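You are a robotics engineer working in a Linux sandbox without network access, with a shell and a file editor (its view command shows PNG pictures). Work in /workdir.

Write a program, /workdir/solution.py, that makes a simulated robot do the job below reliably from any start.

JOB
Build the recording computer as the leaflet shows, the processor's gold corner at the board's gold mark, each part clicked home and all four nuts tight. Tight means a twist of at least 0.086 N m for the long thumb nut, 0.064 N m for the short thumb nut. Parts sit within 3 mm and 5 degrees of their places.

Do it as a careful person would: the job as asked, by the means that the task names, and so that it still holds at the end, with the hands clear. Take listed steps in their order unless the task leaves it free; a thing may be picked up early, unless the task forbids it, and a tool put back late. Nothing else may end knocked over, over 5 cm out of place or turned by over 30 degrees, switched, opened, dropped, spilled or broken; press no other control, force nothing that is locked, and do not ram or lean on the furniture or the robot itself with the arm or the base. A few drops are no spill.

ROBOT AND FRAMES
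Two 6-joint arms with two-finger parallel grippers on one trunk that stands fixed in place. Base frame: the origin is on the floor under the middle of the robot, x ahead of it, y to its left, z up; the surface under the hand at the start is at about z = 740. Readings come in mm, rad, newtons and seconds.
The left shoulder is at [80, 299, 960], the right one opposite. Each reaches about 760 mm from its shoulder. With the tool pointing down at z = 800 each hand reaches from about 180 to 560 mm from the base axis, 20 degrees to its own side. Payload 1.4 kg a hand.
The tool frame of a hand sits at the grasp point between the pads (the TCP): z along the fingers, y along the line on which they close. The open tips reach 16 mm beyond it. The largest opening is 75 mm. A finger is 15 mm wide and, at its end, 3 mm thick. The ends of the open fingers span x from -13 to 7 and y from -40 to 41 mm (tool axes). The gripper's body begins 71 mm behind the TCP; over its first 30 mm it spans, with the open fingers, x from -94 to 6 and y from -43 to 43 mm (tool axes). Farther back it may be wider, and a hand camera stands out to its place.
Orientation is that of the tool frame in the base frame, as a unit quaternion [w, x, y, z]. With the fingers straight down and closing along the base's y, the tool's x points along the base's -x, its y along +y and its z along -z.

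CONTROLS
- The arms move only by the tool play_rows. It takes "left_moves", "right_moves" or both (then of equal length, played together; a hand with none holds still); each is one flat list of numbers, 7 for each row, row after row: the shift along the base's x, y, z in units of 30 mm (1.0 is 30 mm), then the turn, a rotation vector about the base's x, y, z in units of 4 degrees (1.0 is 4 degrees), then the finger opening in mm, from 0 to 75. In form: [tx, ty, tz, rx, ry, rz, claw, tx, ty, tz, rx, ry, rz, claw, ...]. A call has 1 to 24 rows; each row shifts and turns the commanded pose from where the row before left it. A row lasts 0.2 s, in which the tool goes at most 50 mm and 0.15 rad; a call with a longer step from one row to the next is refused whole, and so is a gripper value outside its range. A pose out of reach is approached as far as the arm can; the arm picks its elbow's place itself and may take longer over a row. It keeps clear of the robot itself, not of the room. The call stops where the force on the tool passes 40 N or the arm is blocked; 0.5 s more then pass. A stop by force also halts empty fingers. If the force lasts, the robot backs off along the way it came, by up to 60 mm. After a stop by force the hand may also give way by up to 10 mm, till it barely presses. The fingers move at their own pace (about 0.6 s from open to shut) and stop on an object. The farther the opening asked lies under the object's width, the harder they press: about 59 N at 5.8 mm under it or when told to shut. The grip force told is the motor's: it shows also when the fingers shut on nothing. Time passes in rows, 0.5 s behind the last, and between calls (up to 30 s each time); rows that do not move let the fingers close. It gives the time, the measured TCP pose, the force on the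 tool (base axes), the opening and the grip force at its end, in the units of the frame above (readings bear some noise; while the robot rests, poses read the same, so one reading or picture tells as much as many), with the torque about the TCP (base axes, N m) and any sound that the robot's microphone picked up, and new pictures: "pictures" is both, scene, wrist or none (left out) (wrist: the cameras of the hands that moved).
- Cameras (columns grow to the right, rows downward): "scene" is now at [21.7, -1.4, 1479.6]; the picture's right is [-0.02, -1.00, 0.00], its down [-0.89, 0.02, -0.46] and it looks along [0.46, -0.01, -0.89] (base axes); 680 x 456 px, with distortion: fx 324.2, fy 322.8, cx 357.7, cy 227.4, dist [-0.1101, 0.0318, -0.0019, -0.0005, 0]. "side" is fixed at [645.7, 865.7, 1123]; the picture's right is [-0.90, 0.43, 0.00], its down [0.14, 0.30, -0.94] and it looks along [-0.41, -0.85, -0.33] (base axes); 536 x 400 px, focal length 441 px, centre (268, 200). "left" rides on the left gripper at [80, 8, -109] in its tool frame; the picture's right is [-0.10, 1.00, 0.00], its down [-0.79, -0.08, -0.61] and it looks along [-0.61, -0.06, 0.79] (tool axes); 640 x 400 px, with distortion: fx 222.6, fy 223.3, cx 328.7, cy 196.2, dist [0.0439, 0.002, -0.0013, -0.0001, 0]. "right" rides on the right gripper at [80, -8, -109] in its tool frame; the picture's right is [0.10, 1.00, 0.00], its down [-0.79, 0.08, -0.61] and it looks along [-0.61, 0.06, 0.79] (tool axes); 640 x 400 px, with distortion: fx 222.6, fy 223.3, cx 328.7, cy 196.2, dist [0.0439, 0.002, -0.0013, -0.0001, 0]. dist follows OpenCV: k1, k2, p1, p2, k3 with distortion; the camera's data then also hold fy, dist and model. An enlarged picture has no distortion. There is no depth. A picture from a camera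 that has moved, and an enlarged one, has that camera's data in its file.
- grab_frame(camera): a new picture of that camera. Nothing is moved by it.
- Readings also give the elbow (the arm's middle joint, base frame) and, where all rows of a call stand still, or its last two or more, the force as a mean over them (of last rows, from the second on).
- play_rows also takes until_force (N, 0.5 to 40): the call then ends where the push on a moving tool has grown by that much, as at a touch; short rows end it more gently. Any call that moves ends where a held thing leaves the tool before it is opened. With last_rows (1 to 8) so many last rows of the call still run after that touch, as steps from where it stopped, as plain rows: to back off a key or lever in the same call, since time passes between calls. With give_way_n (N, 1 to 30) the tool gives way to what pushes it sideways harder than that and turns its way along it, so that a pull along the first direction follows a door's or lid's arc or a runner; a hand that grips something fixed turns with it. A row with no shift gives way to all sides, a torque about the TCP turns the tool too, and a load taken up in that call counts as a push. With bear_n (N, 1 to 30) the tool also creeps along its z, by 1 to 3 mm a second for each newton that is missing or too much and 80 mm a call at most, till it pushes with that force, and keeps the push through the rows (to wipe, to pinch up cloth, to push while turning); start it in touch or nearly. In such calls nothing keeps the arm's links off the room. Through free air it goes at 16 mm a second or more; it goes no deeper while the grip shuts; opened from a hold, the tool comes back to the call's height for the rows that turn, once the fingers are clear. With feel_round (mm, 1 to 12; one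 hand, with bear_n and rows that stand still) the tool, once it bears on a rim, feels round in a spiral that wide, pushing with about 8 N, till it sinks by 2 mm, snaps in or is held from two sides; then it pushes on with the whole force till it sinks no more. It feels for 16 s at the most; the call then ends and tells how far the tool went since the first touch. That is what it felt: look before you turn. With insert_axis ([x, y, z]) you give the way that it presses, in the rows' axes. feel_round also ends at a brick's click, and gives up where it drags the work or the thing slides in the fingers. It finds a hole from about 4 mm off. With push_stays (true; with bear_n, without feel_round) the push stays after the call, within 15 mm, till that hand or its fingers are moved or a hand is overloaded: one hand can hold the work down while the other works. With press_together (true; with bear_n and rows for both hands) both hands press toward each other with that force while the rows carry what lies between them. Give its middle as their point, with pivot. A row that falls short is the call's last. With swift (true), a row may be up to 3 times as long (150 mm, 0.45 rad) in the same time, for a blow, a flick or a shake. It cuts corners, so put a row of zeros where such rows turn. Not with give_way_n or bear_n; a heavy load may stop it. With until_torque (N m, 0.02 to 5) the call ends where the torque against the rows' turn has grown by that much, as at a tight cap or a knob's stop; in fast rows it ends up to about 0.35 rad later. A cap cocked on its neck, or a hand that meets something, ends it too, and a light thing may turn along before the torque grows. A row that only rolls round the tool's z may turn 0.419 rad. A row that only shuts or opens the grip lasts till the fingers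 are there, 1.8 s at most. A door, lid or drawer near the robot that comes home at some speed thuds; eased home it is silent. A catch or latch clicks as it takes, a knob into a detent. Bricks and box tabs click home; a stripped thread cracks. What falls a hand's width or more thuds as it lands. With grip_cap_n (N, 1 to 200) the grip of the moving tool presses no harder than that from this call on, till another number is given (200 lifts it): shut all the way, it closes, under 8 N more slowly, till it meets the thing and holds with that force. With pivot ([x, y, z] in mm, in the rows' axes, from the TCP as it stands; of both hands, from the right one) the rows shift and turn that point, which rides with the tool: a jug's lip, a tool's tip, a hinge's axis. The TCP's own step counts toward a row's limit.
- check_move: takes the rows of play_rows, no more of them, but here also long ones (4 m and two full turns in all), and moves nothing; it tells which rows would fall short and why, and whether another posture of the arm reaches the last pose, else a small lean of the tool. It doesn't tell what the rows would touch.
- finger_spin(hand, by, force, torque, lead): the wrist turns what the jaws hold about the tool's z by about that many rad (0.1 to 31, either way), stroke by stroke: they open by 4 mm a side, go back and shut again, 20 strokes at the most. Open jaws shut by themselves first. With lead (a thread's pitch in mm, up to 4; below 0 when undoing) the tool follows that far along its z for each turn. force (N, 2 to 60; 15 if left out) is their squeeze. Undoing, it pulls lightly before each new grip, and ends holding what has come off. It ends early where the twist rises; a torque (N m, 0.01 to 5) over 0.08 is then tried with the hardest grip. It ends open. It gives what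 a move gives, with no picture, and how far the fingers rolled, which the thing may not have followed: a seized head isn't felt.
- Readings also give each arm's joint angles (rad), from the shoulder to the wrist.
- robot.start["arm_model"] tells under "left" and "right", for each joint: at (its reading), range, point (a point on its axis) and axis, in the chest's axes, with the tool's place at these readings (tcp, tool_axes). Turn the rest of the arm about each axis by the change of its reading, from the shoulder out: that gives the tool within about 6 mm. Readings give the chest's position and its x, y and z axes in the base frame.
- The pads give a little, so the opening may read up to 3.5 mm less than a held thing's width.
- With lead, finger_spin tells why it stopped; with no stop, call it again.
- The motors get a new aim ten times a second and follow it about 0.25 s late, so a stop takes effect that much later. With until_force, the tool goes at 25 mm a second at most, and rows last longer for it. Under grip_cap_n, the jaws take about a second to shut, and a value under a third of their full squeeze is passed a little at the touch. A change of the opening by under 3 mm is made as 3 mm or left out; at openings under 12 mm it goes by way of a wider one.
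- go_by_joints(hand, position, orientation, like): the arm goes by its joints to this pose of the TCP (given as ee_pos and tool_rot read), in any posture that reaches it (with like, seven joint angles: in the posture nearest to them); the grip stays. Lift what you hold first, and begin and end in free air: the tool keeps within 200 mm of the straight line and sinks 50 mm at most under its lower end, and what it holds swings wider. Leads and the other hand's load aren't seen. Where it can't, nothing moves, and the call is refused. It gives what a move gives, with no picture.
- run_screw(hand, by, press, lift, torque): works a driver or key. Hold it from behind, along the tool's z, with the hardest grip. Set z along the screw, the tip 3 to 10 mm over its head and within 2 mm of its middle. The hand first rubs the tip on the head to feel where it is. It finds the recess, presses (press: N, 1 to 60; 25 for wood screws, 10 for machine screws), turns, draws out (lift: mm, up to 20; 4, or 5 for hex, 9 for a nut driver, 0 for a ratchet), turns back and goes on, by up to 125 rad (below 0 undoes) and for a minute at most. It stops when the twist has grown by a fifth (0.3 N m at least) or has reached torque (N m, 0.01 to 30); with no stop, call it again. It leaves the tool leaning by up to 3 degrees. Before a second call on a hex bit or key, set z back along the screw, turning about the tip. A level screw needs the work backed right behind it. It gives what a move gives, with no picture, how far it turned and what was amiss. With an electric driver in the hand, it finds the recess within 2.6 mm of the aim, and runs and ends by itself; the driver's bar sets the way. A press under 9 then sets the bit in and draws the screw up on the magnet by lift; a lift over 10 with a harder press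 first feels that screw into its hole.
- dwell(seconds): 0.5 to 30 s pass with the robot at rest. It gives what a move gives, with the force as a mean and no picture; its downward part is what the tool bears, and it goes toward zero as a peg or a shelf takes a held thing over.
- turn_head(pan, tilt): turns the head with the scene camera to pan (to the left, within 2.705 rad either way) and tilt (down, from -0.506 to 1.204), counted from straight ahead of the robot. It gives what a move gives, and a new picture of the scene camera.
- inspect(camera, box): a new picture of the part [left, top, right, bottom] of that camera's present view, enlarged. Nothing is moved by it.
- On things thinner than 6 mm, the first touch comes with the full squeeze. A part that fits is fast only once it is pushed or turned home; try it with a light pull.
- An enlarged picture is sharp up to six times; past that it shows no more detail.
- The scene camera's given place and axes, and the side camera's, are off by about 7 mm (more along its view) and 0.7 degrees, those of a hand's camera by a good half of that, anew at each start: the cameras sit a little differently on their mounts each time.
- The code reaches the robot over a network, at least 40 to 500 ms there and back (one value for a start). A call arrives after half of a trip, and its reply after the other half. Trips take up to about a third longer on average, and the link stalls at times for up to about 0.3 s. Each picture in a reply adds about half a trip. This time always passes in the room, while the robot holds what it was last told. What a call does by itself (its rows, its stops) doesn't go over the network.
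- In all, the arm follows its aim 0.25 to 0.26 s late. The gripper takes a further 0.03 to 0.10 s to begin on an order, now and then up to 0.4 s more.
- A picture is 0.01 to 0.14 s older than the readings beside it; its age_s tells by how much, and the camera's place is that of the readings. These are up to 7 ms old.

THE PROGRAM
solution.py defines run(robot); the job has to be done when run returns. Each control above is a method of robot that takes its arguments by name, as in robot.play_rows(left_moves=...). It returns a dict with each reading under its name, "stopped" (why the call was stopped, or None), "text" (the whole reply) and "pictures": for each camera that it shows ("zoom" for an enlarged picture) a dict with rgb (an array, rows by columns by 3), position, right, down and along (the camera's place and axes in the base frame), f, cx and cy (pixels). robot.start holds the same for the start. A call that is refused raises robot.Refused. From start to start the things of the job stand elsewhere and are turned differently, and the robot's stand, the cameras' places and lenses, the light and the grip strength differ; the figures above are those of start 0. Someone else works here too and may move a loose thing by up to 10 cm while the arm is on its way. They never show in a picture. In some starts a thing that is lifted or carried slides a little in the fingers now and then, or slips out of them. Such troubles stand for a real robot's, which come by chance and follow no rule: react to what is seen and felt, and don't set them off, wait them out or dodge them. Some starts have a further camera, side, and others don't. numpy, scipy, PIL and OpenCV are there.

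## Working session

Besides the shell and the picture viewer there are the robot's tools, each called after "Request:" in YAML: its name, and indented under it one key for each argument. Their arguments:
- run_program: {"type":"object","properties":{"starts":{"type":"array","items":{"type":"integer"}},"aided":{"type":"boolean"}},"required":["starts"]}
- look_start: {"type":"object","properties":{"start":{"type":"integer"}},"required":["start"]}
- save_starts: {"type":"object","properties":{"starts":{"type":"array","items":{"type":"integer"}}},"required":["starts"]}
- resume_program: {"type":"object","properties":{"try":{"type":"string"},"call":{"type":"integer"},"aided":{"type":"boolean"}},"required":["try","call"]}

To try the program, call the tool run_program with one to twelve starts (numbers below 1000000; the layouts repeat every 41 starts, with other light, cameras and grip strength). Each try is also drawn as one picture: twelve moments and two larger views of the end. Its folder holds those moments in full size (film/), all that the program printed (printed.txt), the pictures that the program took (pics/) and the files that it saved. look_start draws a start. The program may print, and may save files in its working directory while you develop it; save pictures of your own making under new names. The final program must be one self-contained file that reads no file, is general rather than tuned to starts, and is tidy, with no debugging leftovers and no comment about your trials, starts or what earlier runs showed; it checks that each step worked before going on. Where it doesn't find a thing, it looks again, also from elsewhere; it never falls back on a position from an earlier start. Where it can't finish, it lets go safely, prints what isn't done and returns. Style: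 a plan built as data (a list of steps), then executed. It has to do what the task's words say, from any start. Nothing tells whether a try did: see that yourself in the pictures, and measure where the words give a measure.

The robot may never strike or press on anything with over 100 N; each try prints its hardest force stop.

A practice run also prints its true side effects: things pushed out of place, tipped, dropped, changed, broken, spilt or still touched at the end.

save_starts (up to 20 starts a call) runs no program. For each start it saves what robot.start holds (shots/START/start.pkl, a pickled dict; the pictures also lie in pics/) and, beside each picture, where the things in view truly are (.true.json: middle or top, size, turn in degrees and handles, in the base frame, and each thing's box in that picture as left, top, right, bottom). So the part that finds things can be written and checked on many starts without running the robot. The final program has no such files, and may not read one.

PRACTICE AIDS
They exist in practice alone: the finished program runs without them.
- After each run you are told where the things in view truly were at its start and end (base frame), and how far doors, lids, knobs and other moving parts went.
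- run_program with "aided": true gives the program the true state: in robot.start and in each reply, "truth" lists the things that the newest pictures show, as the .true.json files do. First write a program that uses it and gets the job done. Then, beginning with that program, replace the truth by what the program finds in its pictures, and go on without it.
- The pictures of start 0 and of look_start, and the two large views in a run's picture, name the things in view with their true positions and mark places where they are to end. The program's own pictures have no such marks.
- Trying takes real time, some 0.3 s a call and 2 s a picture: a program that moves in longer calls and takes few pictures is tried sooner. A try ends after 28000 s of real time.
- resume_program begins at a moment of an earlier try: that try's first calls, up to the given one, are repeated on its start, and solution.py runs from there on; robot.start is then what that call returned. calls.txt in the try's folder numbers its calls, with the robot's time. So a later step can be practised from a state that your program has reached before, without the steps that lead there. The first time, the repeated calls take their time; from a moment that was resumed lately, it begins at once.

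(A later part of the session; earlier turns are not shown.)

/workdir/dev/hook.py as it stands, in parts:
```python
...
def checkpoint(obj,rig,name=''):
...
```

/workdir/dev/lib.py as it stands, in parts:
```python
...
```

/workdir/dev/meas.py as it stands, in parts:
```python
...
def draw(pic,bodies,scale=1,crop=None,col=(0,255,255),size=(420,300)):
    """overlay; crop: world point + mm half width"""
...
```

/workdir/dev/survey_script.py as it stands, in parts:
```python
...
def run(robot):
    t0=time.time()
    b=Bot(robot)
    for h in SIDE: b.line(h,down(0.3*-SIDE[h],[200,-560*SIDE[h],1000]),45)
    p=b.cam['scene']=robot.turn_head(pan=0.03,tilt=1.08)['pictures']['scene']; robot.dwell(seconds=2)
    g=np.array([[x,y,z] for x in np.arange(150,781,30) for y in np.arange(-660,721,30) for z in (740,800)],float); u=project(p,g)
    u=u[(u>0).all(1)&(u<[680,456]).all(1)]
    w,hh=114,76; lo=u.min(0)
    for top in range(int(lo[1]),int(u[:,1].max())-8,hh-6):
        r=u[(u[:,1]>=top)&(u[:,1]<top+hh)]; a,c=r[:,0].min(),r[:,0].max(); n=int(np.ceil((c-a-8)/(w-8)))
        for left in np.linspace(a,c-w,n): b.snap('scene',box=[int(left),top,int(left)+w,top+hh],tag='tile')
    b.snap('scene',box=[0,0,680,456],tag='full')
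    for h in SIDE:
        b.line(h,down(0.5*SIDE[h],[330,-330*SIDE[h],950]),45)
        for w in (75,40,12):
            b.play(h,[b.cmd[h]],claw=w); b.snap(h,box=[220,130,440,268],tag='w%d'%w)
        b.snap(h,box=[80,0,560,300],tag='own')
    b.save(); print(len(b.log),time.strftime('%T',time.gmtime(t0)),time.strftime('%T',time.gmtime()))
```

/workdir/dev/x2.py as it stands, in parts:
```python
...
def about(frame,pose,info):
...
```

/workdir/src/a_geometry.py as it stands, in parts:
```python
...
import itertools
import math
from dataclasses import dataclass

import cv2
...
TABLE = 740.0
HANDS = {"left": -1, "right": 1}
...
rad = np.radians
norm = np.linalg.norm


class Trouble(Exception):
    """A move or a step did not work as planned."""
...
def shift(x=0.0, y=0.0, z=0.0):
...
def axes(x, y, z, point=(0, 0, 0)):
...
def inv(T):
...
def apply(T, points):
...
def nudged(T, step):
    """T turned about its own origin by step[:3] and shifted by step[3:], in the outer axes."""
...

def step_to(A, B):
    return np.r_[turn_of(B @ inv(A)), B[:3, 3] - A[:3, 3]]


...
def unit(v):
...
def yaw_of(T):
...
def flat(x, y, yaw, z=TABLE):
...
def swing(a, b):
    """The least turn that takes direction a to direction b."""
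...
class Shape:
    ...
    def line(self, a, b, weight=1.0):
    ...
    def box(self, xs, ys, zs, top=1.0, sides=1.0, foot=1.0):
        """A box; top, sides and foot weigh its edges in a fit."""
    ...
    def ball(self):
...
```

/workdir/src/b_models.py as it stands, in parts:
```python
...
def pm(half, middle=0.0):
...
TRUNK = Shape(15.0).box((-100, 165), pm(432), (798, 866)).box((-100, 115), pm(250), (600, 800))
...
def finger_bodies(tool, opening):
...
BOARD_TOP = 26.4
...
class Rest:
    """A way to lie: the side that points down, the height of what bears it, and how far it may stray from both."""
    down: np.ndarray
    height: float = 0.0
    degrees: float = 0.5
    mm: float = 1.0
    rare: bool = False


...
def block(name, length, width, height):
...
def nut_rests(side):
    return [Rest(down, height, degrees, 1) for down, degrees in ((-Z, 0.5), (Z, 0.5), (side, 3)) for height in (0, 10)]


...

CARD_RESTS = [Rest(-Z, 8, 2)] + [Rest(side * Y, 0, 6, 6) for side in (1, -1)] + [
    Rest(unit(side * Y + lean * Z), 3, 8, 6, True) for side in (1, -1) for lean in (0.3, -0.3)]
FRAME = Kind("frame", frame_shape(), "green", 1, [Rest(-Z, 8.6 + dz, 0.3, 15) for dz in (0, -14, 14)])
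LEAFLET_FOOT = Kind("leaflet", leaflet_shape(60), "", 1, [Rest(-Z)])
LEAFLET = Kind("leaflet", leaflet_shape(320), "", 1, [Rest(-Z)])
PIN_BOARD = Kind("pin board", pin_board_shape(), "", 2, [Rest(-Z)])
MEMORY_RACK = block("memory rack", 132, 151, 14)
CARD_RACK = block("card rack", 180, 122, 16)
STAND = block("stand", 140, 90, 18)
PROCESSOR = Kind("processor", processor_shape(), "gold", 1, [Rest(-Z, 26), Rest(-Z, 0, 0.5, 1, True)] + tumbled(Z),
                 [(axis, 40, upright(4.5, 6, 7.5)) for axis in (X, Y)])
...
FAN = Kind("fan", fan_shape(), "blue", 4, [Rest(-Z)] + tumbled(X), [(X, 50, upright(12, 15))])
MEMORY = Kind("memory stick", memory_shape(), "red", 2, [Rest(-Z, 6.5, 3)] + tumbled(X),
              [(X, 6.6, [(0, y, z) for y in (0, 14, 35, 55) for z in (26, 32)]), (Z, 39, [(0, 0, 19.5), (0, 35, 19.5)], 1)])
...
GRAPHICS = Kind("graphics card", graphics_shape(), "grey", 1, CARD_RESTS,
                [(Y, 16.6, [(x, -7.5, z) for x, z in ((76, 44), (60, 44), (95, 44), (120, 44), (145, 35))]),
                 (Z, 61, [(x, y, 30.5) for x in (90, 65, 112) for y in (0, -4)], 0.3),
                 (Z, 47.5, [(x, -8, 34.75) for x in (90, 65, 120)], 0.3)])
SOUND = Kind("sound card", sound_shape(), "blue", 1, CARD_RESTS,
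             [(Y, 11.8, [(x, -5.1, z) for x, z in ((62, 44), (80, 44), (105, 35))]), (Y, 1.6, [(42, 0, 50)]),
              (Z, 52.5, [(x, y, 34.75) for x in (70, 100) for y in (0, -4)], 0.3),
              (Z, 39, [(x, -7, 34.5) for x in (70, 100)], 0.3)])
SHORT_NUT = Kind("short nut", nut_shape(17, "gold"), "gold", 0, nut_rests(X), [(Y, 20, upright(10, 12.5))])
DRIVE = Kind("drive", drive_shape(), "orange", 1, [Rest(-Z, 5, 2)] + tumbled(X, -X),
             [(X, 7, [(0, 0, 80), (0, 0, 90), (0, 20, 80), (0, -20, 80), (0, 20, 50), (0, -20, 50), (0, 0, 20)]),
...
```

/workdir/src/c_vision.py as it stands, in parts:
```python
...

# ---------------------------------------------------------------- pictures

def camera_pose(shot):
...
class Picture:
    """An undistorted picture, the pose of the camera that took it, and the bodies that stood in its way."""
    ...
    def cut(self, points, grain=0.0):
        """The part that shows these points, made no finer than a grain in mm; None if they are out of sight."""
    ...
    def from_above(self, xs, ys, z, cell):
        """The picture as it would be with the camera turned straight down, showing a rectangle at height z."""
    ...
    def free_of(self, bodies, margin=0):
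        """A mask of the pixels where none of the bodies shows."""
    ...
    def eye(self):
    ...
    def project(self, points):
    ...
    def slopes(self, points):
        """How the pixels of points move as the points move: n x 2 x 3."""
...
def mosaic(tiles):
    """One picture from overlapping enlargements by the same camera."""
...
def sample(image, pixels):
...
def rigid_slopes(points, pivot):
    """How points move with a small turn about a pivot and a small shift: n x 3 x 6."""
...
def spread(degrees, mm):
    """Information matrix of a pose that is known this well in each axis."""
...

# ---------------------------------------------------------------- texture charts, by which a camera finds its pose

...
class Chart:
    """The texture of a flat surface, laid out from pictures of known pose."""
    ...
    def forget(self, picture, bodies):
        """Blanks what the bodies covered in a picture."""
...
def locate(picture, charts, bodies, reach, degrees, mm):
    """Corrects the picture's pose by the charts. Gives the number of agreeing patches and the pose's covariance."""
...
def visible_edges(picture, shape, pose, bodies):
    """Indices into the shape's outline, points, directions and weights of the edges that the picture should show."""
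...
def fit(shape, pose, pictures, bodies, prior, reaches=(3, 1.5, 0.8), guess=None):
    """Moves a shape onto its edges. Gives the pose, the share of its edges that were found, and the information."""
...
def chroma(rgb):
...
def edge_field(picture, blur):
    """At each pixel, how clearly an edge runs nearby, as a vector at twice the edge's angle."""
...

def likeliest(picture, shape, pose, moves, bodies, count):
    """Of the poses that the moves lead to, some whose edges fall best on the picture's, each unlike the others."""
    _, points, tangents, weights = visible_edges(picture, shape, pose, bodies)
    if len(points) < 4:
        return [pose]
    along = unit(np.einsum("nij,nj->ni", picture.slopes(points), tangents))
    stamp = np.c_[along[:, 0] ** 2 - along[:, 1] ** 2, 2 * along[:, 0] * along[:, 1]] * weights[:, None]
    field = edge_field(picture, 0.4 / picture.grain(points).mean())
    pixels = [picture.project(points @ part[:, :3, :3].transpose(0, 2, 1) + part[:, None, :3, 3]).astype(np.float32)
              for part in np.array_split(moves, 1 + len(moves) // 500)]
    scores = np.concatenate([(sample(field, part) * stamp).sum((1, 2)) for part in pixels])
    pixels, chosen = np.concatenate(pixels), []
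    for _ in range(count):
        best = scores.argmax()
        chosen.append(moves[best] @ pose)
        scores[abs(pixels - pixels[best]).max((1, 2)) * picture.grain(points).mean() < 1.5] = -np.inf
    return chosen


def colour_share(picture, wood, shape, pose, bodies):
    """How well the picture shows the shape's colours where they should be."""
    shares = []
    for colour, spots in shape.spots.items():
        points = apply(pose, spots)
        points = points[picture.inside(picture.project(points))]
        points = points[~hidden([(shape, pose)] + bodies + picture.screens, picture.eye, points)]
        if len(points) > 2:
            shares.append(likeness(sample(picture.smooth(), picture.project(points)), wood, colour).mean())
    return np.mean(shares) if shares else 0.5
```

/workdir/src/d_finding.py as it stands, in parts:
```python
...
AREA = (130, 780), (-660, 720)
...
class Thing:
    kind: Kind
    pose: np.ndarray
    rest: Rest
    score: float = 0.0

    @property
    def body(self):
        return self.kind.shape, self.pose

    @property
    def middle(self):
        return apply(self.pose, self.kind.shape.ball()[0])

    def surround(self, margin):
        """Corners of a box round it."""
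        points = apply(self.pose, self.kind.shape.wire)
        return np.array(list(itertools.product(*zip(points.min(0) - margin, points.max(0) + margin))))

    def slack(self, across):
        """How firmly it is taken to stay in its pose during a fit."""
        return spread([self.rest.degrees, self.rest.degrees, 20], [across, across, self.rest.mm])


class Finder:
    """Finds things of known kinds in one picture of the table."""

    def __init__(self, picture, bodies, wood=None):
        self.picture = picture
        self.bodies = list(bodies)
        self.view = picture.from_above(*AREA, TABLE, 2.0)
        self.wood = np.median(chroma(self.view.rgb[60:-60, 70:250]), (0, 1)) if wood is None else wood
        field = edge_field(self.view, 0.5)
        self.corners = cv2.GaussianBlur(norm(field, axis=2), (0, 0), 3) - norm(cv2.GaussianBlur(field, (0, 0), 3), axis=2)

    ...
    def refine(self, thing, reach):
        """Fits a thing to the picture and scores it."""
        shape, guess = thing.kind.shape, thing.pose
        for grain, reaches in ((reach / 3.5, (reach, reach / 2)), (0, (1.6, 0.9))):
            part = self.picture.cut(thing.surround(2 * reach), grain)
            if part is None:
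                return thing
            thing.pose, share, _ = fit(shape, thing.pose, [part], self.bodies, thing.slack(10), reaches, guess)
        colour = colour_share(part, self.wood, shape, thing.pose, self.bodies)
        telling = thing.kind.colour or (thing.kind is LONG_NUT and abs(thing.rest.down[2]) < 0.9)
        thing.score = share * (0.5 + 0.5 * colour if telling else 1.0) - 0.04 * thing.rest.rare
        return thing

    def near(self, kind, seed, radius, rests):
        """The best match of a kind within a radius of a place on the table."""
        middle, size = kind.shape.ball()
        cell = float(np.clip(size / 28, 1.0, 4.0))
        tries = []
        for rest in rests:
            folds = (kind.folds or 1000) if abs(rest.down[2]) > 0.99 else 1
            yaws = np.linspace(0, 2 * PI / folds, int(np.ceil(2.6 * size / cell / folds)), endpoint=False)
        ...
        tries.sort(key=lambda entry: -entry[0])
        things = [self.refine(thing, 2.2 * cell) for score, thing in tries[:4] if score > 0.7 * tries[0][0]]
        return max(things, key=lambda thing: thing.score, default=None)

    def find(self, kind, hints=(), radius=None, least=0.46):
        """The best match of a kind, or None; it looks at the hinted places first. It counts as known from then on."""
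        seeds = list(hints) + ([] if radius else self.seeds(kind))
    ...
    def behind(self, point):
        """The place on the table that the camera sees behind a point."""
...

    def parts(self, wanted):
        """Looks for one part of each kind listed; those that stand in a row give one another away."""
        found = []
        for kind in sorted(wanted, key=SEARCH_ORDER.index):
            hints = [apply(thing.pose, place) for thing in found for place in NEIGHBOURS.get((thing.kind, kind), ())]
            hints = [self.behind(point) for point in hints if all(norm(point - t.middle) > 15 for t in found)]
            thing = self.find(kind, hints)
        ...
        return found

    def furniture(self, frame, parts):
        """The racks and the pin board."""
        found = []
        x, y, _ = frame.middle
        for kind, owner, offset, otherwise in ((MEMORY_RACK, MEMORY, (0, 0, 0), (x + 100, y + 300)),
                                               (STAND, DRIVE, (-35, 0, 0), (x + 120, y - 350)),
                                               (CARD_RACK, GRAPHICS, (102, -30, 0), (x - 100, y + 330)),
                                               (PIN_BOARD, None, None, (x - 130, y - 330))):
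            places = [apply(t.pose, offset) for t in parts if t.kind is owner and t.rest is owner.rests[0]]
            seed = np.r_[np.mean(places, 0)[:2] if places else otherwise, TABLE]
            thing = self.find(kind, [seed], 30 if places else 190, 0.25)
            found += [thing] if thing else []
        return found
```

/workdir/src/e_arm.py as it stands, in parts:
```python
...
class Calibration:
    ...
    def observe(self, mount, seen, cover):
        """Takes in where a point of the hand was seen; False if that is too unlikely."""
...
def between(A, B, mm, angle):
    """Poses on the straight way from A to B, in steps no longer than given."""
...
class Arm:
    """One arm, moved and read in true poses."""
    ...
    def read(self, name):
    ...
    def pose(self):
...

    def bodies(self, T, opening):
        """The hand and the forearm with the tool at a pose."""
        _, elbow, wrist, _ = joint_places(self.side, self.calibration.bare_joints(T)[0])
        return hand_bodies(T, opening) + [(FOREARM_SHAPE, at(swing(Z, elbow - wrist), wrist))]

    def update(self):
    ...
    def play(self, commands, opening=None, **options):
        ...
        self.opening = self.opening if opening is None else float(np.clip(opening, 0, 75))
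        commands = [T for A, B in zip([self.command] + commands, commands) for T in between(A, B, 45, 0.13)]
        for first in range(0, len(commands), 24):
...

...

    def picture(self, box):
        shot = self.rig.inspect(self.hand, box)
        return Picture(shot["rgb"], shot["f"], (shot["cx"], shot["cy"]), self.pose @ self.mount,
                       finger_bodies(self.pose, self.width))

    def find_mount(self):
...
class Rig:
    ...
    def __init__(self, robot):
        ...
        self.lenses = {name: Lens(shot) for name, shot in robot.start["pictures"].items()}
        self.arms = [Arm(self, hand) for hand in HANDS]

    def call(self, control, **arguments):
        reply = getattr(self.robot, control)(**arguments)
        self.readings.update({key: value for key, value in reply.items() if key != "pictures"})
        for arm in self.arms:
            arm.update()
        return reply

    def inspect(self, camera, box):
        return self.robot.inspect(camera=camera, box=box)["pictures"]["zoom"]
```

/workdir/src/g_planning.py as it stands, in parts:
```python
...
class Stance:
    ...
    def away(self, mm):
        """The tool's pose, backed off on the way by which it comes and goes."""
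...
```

```bash
cd /workdir; python - <<'E'
p='/workdir/src/b_models.py'; s=open(p).read()
s=s.replace('''    mm: float = 1.0
    rare: bool = False
''','''    mm: float = 0.5
    rare: bool = False
    level: tuple = (0, 0, 0)    # an axis about which it cannot lean
''')
s=s.replace("return [Rest(down, height, degrees, 1) for down","return [Rest(down, height, degrees) for down")
s=s.replace("CARD_RESTS = [Rest(-Z, 8, 2)]","CARD_RESTS = [Rest(-Z, 8, 2, level=Y)]")
s=s.replace("[Rest(-Z, 6.5, 3)]","[Rest(-Z, 6.5, 3, level=X)]").replace("[Rest(-Z, 5, 2)]","[Rest(-Z, 5, 2, level=X)]")
s=s.replace("Rest(-Z, 0, 0.5, 1, True)","Rest(-Z, rare=True)")
open(p,'w').write(s)
p='/workdir/src/d_finding.py'; s=open(p).read()
a=s.index("    def slack(self"); b=s.index("class Finder")
s=s[:a]+'''    def settled(self):
        """Its pose, put exactly into its rest."""
        T = shift(*self.middle) @ swing(self.pose[:3, :3] @ self.rest.down, -Z) @ shift(*-self.middle) @ self.pose
        return shift(z=TABLE + self.rest.height - apply(T, self.kind.shape.wire)[:, 2].min()) @ T

    def slack(self, degrees, mm):
        """How firmly it is taken to stay in its rest, and within so much of its place on the table."""
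        level = np.r_[self.pose[:3, :3] @ self.rest.level / rad(0.2), 0, 0, 0]
        return spread([self.rest.degrees, self.rest.degrees, degrees], [mm, mm, self.rest.mm]) + np.outer(level, level)


'''+s[b:]
s=s.replace("thing.slack(10)","thing.slack(20, 10)")
s=s.replace("shape, guess = thing.kind.shape, thing.pose","shape, guess = thing.kind.shape, thing.settled()")
a=s.index("    def furniture(self")
s=s[:a]+'''    def furniture(self, frame, parts):
        """The racks, from the parts that stand in them or else from the picture, and the pin board."""
        found = []
        x, y, _ = frame.middle
        for kind, owners, seed in ((MEMORY_RACK, {MEMORY: (0, 0, 0)}, (x + 100, y + 300)),
                                   (STAND, {PROCESSOR: (35, 0, 0)}, (x + 120, y - 350)),
                                   (CARD_RACK, {GRAPHICS: (102, -30, 0), SOUND: (102, 30, 0)}, (x - 100, y + 330)),
                                   (PIN_BOARD, {}, (x - 130, y - 330))):
            standing = [thing for thing in parts if thing.kind in owners and thing.rest is thing.kind.rests[0]]
            if standing:
                place = np.mean([apply(thing.pose, owners[thing.kind]) for thing in standing], 0)
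                thing = Thing(kind, flat(*place[:2], yaw_of(standing[0].pose)), kind.rests[0])
                self.bodies.append(thing.body)
            else:
                thing = self.find(kind, [np.r_[seed, TABLE]], 190, 0.25)
            found += [thing] if thing else []
        return found
'''
open(p,'w').write(s)
E
cd dev; (python t_find.py "[0,1,2,3,4,5,6]" sheet0 > /tmp/f0 2>&1 &) ; python t_find.py "[7,8,12,14,9,10,11]" sheet1 > /tmp/f1 2>&1; sleep 15; cat /tmp/f0 /tmp/f1
```

```text
0 16 22 14s memory rack 0.00, stand 0.00, card rack 0.00
1 16 22 17s heat sink 0.56, memory rack 0.00, stand 0.00, card rack 0.00
2 16 22 15s leaflet 0.59, memory rack 0.00, stand 0.00, card rack 0.00, pin board 0.26
3 15 21 18s memory rack 0.00, stand 0.00, card rack 0.00
4 16 22 14s leaflet 0.50, memory rack 0.00, stand 0.00, card rack 0.00
5 16 22 13s leaflet 0.52, sound card 0.59, memory rack 0.00, stand 0.00, card rack 0.60
6 16 22 19s leaflet 0.50, long nut 0.50 ERR(14,78/84), memory rack 0.00, stand 0.00, card rack 0.00
7 16 22 15s leaflet 0.52, memory rack 0.00, stand 0.00, card rack 0.00
8 16 22 13s leaflet 0.52, memory rack 0.00, stand 0.00, card rack 0.00
12 15 20 18s leaflet 0.50, sound card 0.60, memory rack 0.00, stand 0.00, card rack 0.00
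14 16 22 15s sound card 0.60, memory rack 0.00, stand 0.00
9 16 22 17s leaflet 0.53, memory rack 0.00, stand 0.00, card rack 0.00, pin board 0.30
10 16 21 26s leaflet 0.49, sound card 0.58, memory rack 0.00, stand 0.00, card rack 0.00
11 15 21 17s leaflet 0.52, sound card 0.58, memory rack 0.00, stand 0.00, card rack 0.00, pin board 0.28
```

View /workdir/v/sheet1.png

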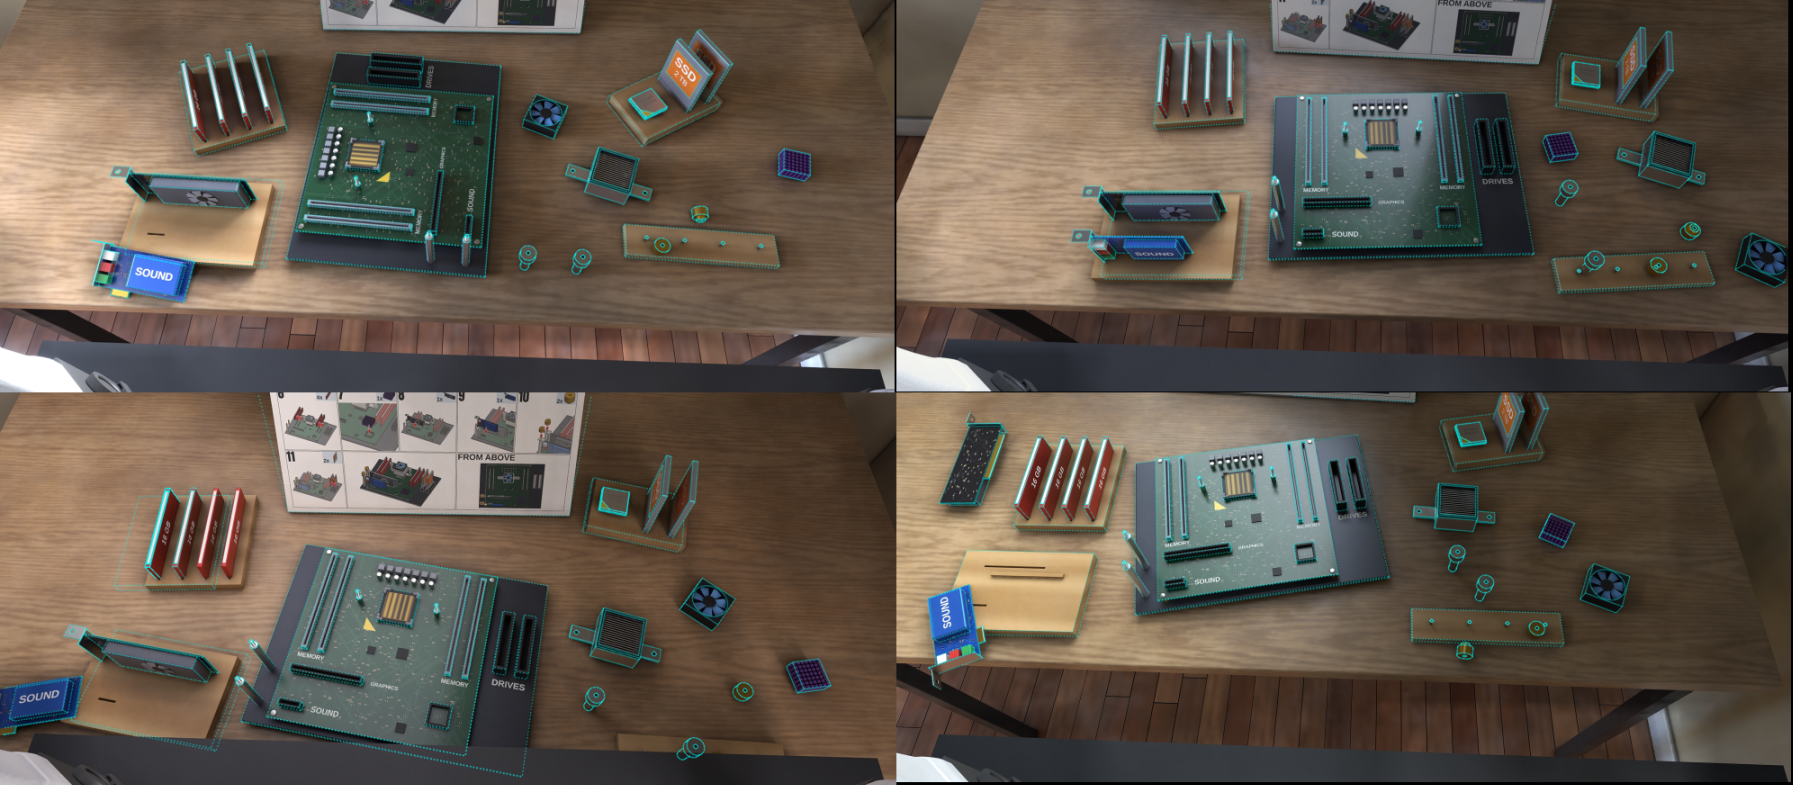

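```bash
cd /workdir; python - <<'E'
p='/workdir/src/b_models.py'; s=open(p).read()
s=s.replace('block("card rack", 180, 122, 16)','block("card rack", 170, 122, 16)')
open(p,'w').write(s)

p='/workdir/src/a_geometry.py'; s=open(p).read()
s=s.replace('''def step_to(A, B):''','''def about(point, T):
    """The move T, made about a point."""
    return shift(*point) @ T @ shift(*-np.asarray(point))


def step_to(A, B):''')
open(p,'w').write(s)

p='/workdir/src/c_vision.py'; s=open(p).read()
a=s.index("def likeliest("); b=s.index("def colour_share(")
s=s[:a]+'''def recognise(picture, shape, pose, bodies, prior):
    """Tries many poses that the prior allows and fits the likeliest. Gives the best and the share of its edges found."""
    _, points, tangents, weights = visible_edges(picture, shape, pose, bodies)
    if len(points) < 8:
        return pose, 0.0
    steps = np.random.default_rng(0).normal(size=(4000, 6)) @ np.linalg.cholesky(np.linalg.inv(prior)).T
    turns = Rotation.from_rotvec(steps[:, :3]).as_matrix().transpose(0, 2, 1)
    along = unit(np.einsum("nij,nj->ni", picture.slopes(points), tangents))
    stamp = np.c_[along[:, 0] ** 2 - along[:, 1] ** 2, 2 * along[:, 0] * along[:, 1]] * weights[:, None]
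    some = slice(None, None, 1 + len(points) // 200)
    grain = picture.grain(points).mean()
    field = edge_field(picture, round(max(0.5 / grain, 1.0), 1))
    pixels = np.concatenate([picture.project((points[some] - pose[:3, 3]) @ turns[k] + pose[:3, 3] + steps[k, None, 3:])
                             .astype(np.float32) for k in np.split(np.arange(len(steps)), 8)])
    scores = (sample(field, pixels) * stamp[some]).sum((1, 2))
    tries = []
    for _ in range(4):
        best = scores.argmax()
        tries.append(fit(shape, nudged(pose, steps[best]), [picture], bodies, prior, (1.6, 0.8), pose)[:2])
        scores[abs(pixels - pixels[best]).max((1, 2)) * grain < 1.5] = -np.inf
    return max(tries, key=lambda entry: entry[1] - 0.004 * step_to(pose, entry[0]) @ prior @ step_to(pose, entry[0]))


'''+s[b:]
s=s.replace('''# ---------------------------------------------------------------- texture charts''','''def spread_in(frame, pose, degrees, mm):
    """Information matrix of a pose that is known this well about the axes and at the origin of a frame."""
    R = frame[:3, :3].T
    A = np.vstack([np.c_[R, 0 * R], R @ rigid_slopes(frame[None, :3, 3], pose[:3, 3])[0]])
    return A.T @ spread(degrees, mm) @ A


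# ---------------------------------------------------------------- texture charts''')
open(p,'w').write(s)

p='/workdir/src/d_finding.py'; s=open(p).read()
s=s.replace('''    score: float = 0.0
''','''    score: float = 0.0
    seat: np.ndarray = None     # its pose in the frame, once it is built in
''')
s=s.replace("T = shift(*self.middle) @ swing(self.pose[:3, :3] @ self.rest.down, -Z) @ shift(*-self.middle) @ self.pose","T = about(self.middle, swing(self.pose[:3, :3] @ self.rest.down, -Z)) @ self.pose")
s=s.replace('''    def __init__(self, picture, bodies, wood=None):
        self.picture = picture
        self.bodies = list(bodies)
        self.view = picture.from_above(*AREA, TABLE, 2.0)
        self.wood = np.median(chroma(self.view.rgb[60:-60, 70:250]), (0, 1)) if wood is None else wood
''','''    def __init__(self, picture, bodies, ghosts=()):
        self.picture = picture
        self.bodies = list(bodies)
        self.ghosts = list(ghosts)
        self.view = picture.from_above(*AREA, TABLE, 2.0)
        bare = (self.view.valid * self.view.free_of(self.bodies + picture.screens))[60:-60, 60:260] > 0
        self.wood = np.median(chroma(self.view.rgb[60:-60, 60:260][bare if bare.any() else ~bare]), 0)
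''')
s=s.replace('''        things = [self.refine(thing, 2.2 * cell) for score, thing in tries[:4] if score > 0.7 * tries[0][0]]
        return max(things, key=lambda thing: thing.score, default=None)
''','''        things = [self.refine(thing, 2.2 * cell) for score, thing in tries[:4] if score > 0.7 * tries[0][0]]
        taken = [apply(T, middle) for shape, T in self.bodies + self.ghosts if shape is kind.shape]
        things = [thing for thing in things if all(norm(thing.middle - place) > 14 for place in taken)]
        return max(things, key=lambda thing: thing.score, default=None)
''')
s=s.replace('''    def parts(self, wanted):
        """Looks for one part of each kind listed; those that stand in a row give one another away."""
''','''    def parts(self, wanted, former=()):
        """Looks for one part of each kind listed, first where such parts were before or may stand in a row."""
''')
s=s.replace('''            hints = [self.behind(point) for point in hints if''','''            hints = [thing.middle for thing in former if thing.kind is kind] + hints
            hints = [self.behind(point) for point in hints if''')
s=s.replace("(102, -30, 0), SOUND: (102, 30, 0)","(97, -30, 0), SOUND: (97, 30, 0)")
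open(p,'w').write(s)

p='/workdir/src/e_arm.py'; s=open(p).read()
s=s.replace("between(A, B, 45, 0.13)","between(A, B, 48, 0.147)")
s=s.replace('''    def bodies(self, T, opening):
        """The hand and the forearm with the tool at a pose."""
''','''    def bodies(self, T, opening=None):
        """The hand and the forearm with the tool at a pose."""
        opening = max(self.opening, self.width) if opening is None else opening
''')
s=s.replace('''        self.arms = [Arm(self, hand) for hand in HANDS]

    def call(self, control, **arguments):
        reply = getattr(self.robot, control)(**arguments)
''','''        self.arms = [Arm(self, hand) for hand in HANDS]
        self.sounds = ""

    def ask(self, control, **arguments):
        try:
            reply = getattr(self.robot, control)(**arguments)
        except self.robot.Refused as refusal:
            raise Trouble(f"{control} was refused: {refusal}") from refusal
        self.sounds += "".join(line for line in reply["text"].splitlines() if line.startswith("heard"))
        return reply

    def call(self, control, **arguments):
        reply = self.ask(control, **arguments)
''')
s=s.replace('return self.robot.inspect(camera=camera, box=box)["pictures"]["zoom"]','return self.ask("inspect", camera=camera, box=box)["pictures"]["zoom"]')
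s=s.replace('''    def picture(self, box):
        shot = self.rig.inspect(self.hand, box)
        return Picture(shot["rgb"], shot["f"], (shot["cx"], shot["cy"]), self.pose @ self.mount,
                       finger_bodies(self.pose, self.width))
''','''    def picture(self, box, tool=None):
        """An enlarged picture by the hand's camera, with the tool at its own pose unless one is given."""
        shot, tool = self.rig.inspect(self.hand, box), self.pose if tool is None else tool
        return Picture(shot["rgb"], shot["f"], (shot["cx"], shot["cy"]), tool @ self.mount, finger_bodies(tool, self.width))

    def close_up(self, points, tool=None):
        tool = self.pose if tool is None else tool
        return self.picture(self.lens.box(apply(inv(tool @ self.mount), points), 4), tool)
''')
open(p,'w').write(s)
E
cat > src/f_bench.py <<'E'
from e_arm import *

HEAD = {"pan": 0.03, "tilt": 1.08}
WIDE_VIEW = [80, 0, 560, 300]
SEEN = 0.45         # the share of its edges that has to be found for a thing to count as seen


# ---------------------------------------------------------------- what is known of the table

class Bench:
    """The things on the table and the looks by which they are kept track of. The head's camera sets the world's axes."""

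    def __init__(self, rig, kinds):
        self.rig = rig
        self.kinds = kinds
        self.things = []
        self.ghosts = []            # bodies that a close look showed not to be there
        self.head = self.frame = self.rim = self.table_chart = self.board_chart = None

    def bodies(self, *but):
        return [thing.body for thing in self.things if thing not in but]

    def missing(self):
        return list((Counter(self.kinds) - Counter(thing.kind for thing in self.things)).elements())

    def on_table(self, points, margin):
        """Which points lie among the things that stood on the table, and so surely over it."""
        return (points[:, :2] @ self.rim[:, :2].T + self.rim[:, 2]).max(1) < -margin

    def move_frame(self, pose):
        self.frame.pose = self.board_chart.frame = flat(*pose[:2, 3], yaw_of(pose))
        for thing in self.things:
            if thing.seat is not None:
                thing.pose = self.frame.pose @ thing.seat

    def panorama(self):
        """The whole table at the head camera's sharpest."""
        lens = self.rig.lenses["scene"]
        grid = np.array(list(itertools.product(np.arange(150, 781, 30), np.arange(-660, 721, 30), (TABLE, TABLE + 60))))
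        pixels = lens.pixels(apply(inv(self.head), grid))
        pixels = pixels[((pixels > 0) & (pixels < lens.size)).all(1)]
        width, height = (math.ceil(v / 6) for v in lens.size)
        tiles = []
        for top in range(int(pixels[:, 1].min()), int(pixels[:, 1].max()) - 8, height - 6):
            columns = pixels[(pixels[:, 1] >= top) & (pixels[:, 1] < top + height), 0]
            count = math.ceil((np.ptp(columns) - 8) / (width - 8))
            for left in np.linspace(columns.min(), columns.max() - width, count).astype(int).tolist():
                shot = self.rig.inspect("scene", [left, top, left + width, top + height])
                tiles.append(Picture(shot["rgb"], shot["f"], (shot["cx"], shot["cy"]), self.head))
        whole = mosaic(tiles)
        whole.screens = [(TRUNK, np.eye(4))]
        return whole

    def first_view(self):
        """Turns the head to the table, finds the frame and levels the world's axes by it."""
        self.head = camera_pose(self.rig.call("turn_head", **HEAD)["pictures"]["scene"])
        self.rig.call("dwell", seconds=2)
        picture = self.panorama()
        found = Finder(picture, []).find(FRAME)
        if not found:
            raise Trouble("the frame is not to be seen")
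        self.frame = Thing(FRAME, flat(*found.pose[:2, 3], yaw_of(found.pose)), Rest(-Z, 8.6, 0.1, 0.2))
        self.head = picture.pose = self.frame.pose @ inv(found.pose) @ self.head
        self.board_chart = Chart([picture], self.frame.pose, pm(122), pm(122), BOARD_TOP, 0.5, 16)
        return picture

    def later_view(self):
        """Looks again, and finds the frame again."""
        picture = self.panorama()
        found = Finder(picture, []).near(FRAME, self.frame.middle, 200, [self.frame.rest])
        if found and found.score > 0.35:
            self.move_frame(found.pose)
        return picture

    def survey(self):
        """Finds all loose things anew with the head's camera and charts the table."""
        picture = self.later_view() if self.frame else self.first_view()
        fixed = [self.frame] + [thing for thing in self.things if thing.seat is not None]
        former, self.things = [thing for thing in self.things if thing not in fixed], fixed
        finder = Finder(picture, self.bodies(), self.ghosts)
        x = max(self.frame.pose[0, 3] + 280, 640)
        foot = finder.find(LEAFLET_FOOT, [np.array([x, 0, TABLE])], 220, 0.3)
        self.things.append(Thing(LEAFLET, foot.pose if foot else flat(x - 40, 0, 0), LEAFLET.rests[0]))
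        finder.bodies.append(self.things[-1].body)
        parts = finder.parts(self.missing(), former)
        self.things += parts + finder.furniture(self.frame, parts, former)
        if self.rim is None:
            feet = [thing.middle[None] for thing in self.things] + [apply(self.frame.pose, FRAME.shape.corners[0] * 0.9)]
            self.rim = ConvexHull(np.vstack(feet)[:, :2]).equations
        self.table_chart = Chart([picture], np.eye(4), (130, 860), (-700, 760), TABLE, 1.0, 36)
        self.table_chart.forget(picture, self.bodies() + picture.screens)
        LOG("survey", [(t.kind.name, round(t.score, 2)) for t in self.things if 0 < t.score < 0.6], "missing", [k.name for k in self.missing()])
        SHOT(picture.cut(np.array([[160, -560, 740], [160, 600, 740], [760, 620, 740], [760, -550, 740]]), 1.0), self.bodies(), "survey")

    def look(self, arm, box=WIDE_VIEW):
        """A picture by a hand's camera; it also tells the arm where it truly is."""
        picture = arm.picture(box)
        J = arm.calibration.slopes(arm.calibration.state, arm.mount @ shift(z=250))[3:]
        doubt = np.sqrt(np.trace(J @ arm.calibration.cover @ J.T))
        for reach in sorted({float(np.clip(3 * doubt, 5, 40)), 40.0}):
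            picture.pose = arm.pose @ arm.mount
            count, cover = locate(picture, [self.table_chart, self.board_chart], self.bodies(), reach, 4, 15)
            before = arm.pose  # dev
            placed = count >= (25 if reach > 12 else 10) and arm.calibration.observe(
                arm.mount, picture.pose, 2 * cover + np.linalg.inv(spread(0.04, 0.15)))
            LOG("  look", arm.hand, round(doubt, 1), round(reach), count, placed, ST(before, arm.pose))
            if placed:
                break
        arm.update()
        picture.pose, picture.screens = arm.pose @ arm.mount, finger_bodies(arm.pose, arm.width)
        return picture

    def strained_pose(self, arm):
        """The true pose of a tool that presses on something, and so bends the arm."""
        picture = arm.picture(WIDE_VIEW)
        locate(picture, [self.table_chart, self.board_chart], self.bodies(), 8, 1, 4)
        return picture.pose @ inv(arm.mount)

    def sight(self, arm, thing, mm, rests=None):
        """Fits a resting thing, known to about so many mm, to a close-up; True if it is there."""
        picture = arm.close_up(thing.surround(2 * mm + 4))
        tries = []
        for rest in rests or [thing.rest]:
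            way = thing.middle - self.head[:3, 3]
            other = Thing(thing.kind, shift(*way * (rest.height - thing.rest.height) / way[2]) @ thing.pose, rest)
            prior = other.slack(np.degrees(mm / thing.kind.shape.ball()[1]), mm)
            guess = other.settled() if rest.mm < 2 else other.pose
            tries.append((*recognise(picture, thing.kind.shape, guess, self.bodies(thing), prior), rest))
        pose, share, rest = max(tries, key=lambda entry: entry[1])
        LOG("  sight", thing.kind.name, [round(t[1], 2) for t in tries], ST(thing.pose, pose))
        SHOT(picture, [(thing.kind.shape, pose)], "sight")
        if share > SEEN:
            thing.pose, thing.rest, thing.score = pose, rest, share
        return share > SEEN

    def seek(self, picture, thing):
        """Looks for a thing round its last place; True if it is found, else it is struck off."""
        finder = Finder(picture, self.bodies(thing))
        found = finder.find(thing.kind, [finder.behind(thing.middle)], 45) or finder.find(thing.kind, least=0.55)
        LOG("  seek", thing.kind.name, found and (round(found.score, 2), ST(thing.pose, found.pose)))
        SHOT(picture, [(found or thing).body], "seek")
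        if found:
            thing.pose, thing.rest = found.pose, found.rest
        else:
            self.ghosts.append(thing.body)
            self.things.remove(thing)
        return bool(found)

    def check_hold(self, arm, picture, tool):
        """Fits the held thing to a picture, as it was held or as it may have slipped."""
        thing, guess = arm.held, tool @ arm.hold
        shape, others = thing.kind.shape, self.bodies(thing)
        pose, share, _ = fit(shape, guess, [picture], others, spread_in(tool, guess, (0.3, 0.08, 0.3), (0.1, 0.2, 0.1)), (1.2, 0.7))
        slipped, better = recognise(picture, shape, guess, others, spread_in(tool, guess, (0.5, 4, 0.5), (3, 0.3, 3)))
        if better < 0.8 * thing.score:
            slipped, better = max((slipped, better), recognise(
                picture, shape, guess, others, spread_in(tool, guess, (0.5, 12, 0.5), (7, 0.3, 7))), key=lambda entry: entry[1])
        LOG("  hold %.2f %.2f" % (share, better), ST(arm.hold, inv(tool) @ slipped), "SLIP" if better > share + 0.08 else "")
        if better > share + 0.08:
            pose, share = slipped, better
        arm.hold = inv(tool) @ pose
        arm.update()
        return share
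E
python - <<'E'
p='/workdir/src/a_geometry.py'; s=open(p).read()
s=s.replace("import math\n","import math\nfrom collections import Counter\n")
s=s.replace('''norm = np.linalg.norm
''','''norm = np.linalg.norm
from devlog import LOG, SHOT, ST, MARK  # dev
''')
open(p,'w').write(s)
p='/workdir/src/d_finding.py'; s=open(p).read()
s=s.replace('''    def furniture(self, frame, parts):''','''    def furniture(self, frame, parts, former=()):''')
s=s.replace('''            standing = [thing for thing in parts if thing.kind in owners and thing.rest is thing.kind.rests[0]]
            if standing:
''','''            standing = [thing for thing in parts if thing.kind in owners and thing.rest is thing.kind.rests[0]]
            known = [thing for thing in former if thing.kind is kind]
            if known and self.refine(known[0], 3).score > 0.25:
                thing = known[0]
            elif standing:
''')
open(p,'w').write(s)
E
cat > src/devlog.py <<'E'
"""dev only: logging hooks, stripped by the build"""
import os,time,numpy as np
np.set_printoptions(precision=1,suppress=True,linewidth=200)
inrun='/runs/' in os.getcwd()
state={'n':0,'rig':None,'mark':None}
def LOG(*a):
    if inrun:
        r=state['rig']
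        with open('log.txt','a') as f: print(*a,*(['@%d/%.0f'%(getattr(r.robot,'n',0),r.readings['time'])] if r and not str(a[0]).startswith('  ') else []),file=f)
def ST(A,B):
    from a_geometry import step_to
    s=step_to(A,B); return '[%.1f %.1f %.1f|%.1f %.1f %.1f]'%tuple(np.r_[np.degrees(s[:3]),s[3:]])
def SHOT(picture,bodies,name):
    if inrun and picture is not None:
        import hook,cv2
        r=state['rig']; state['n']+=1
        cv2.imwrite('o%04d_%s.jpg'%(getattr(r.robot,'n',0) if r else state['n'],name),hook.draw(picture,bodies)[...,::-1],[cv2.IMWRITE_JPEG_QUALITY,85])
def MARK(job,name):
    if inrun:
        import hook; hook.checkpoint(job,job.rig,name)
E
```

```text
(no output)
```

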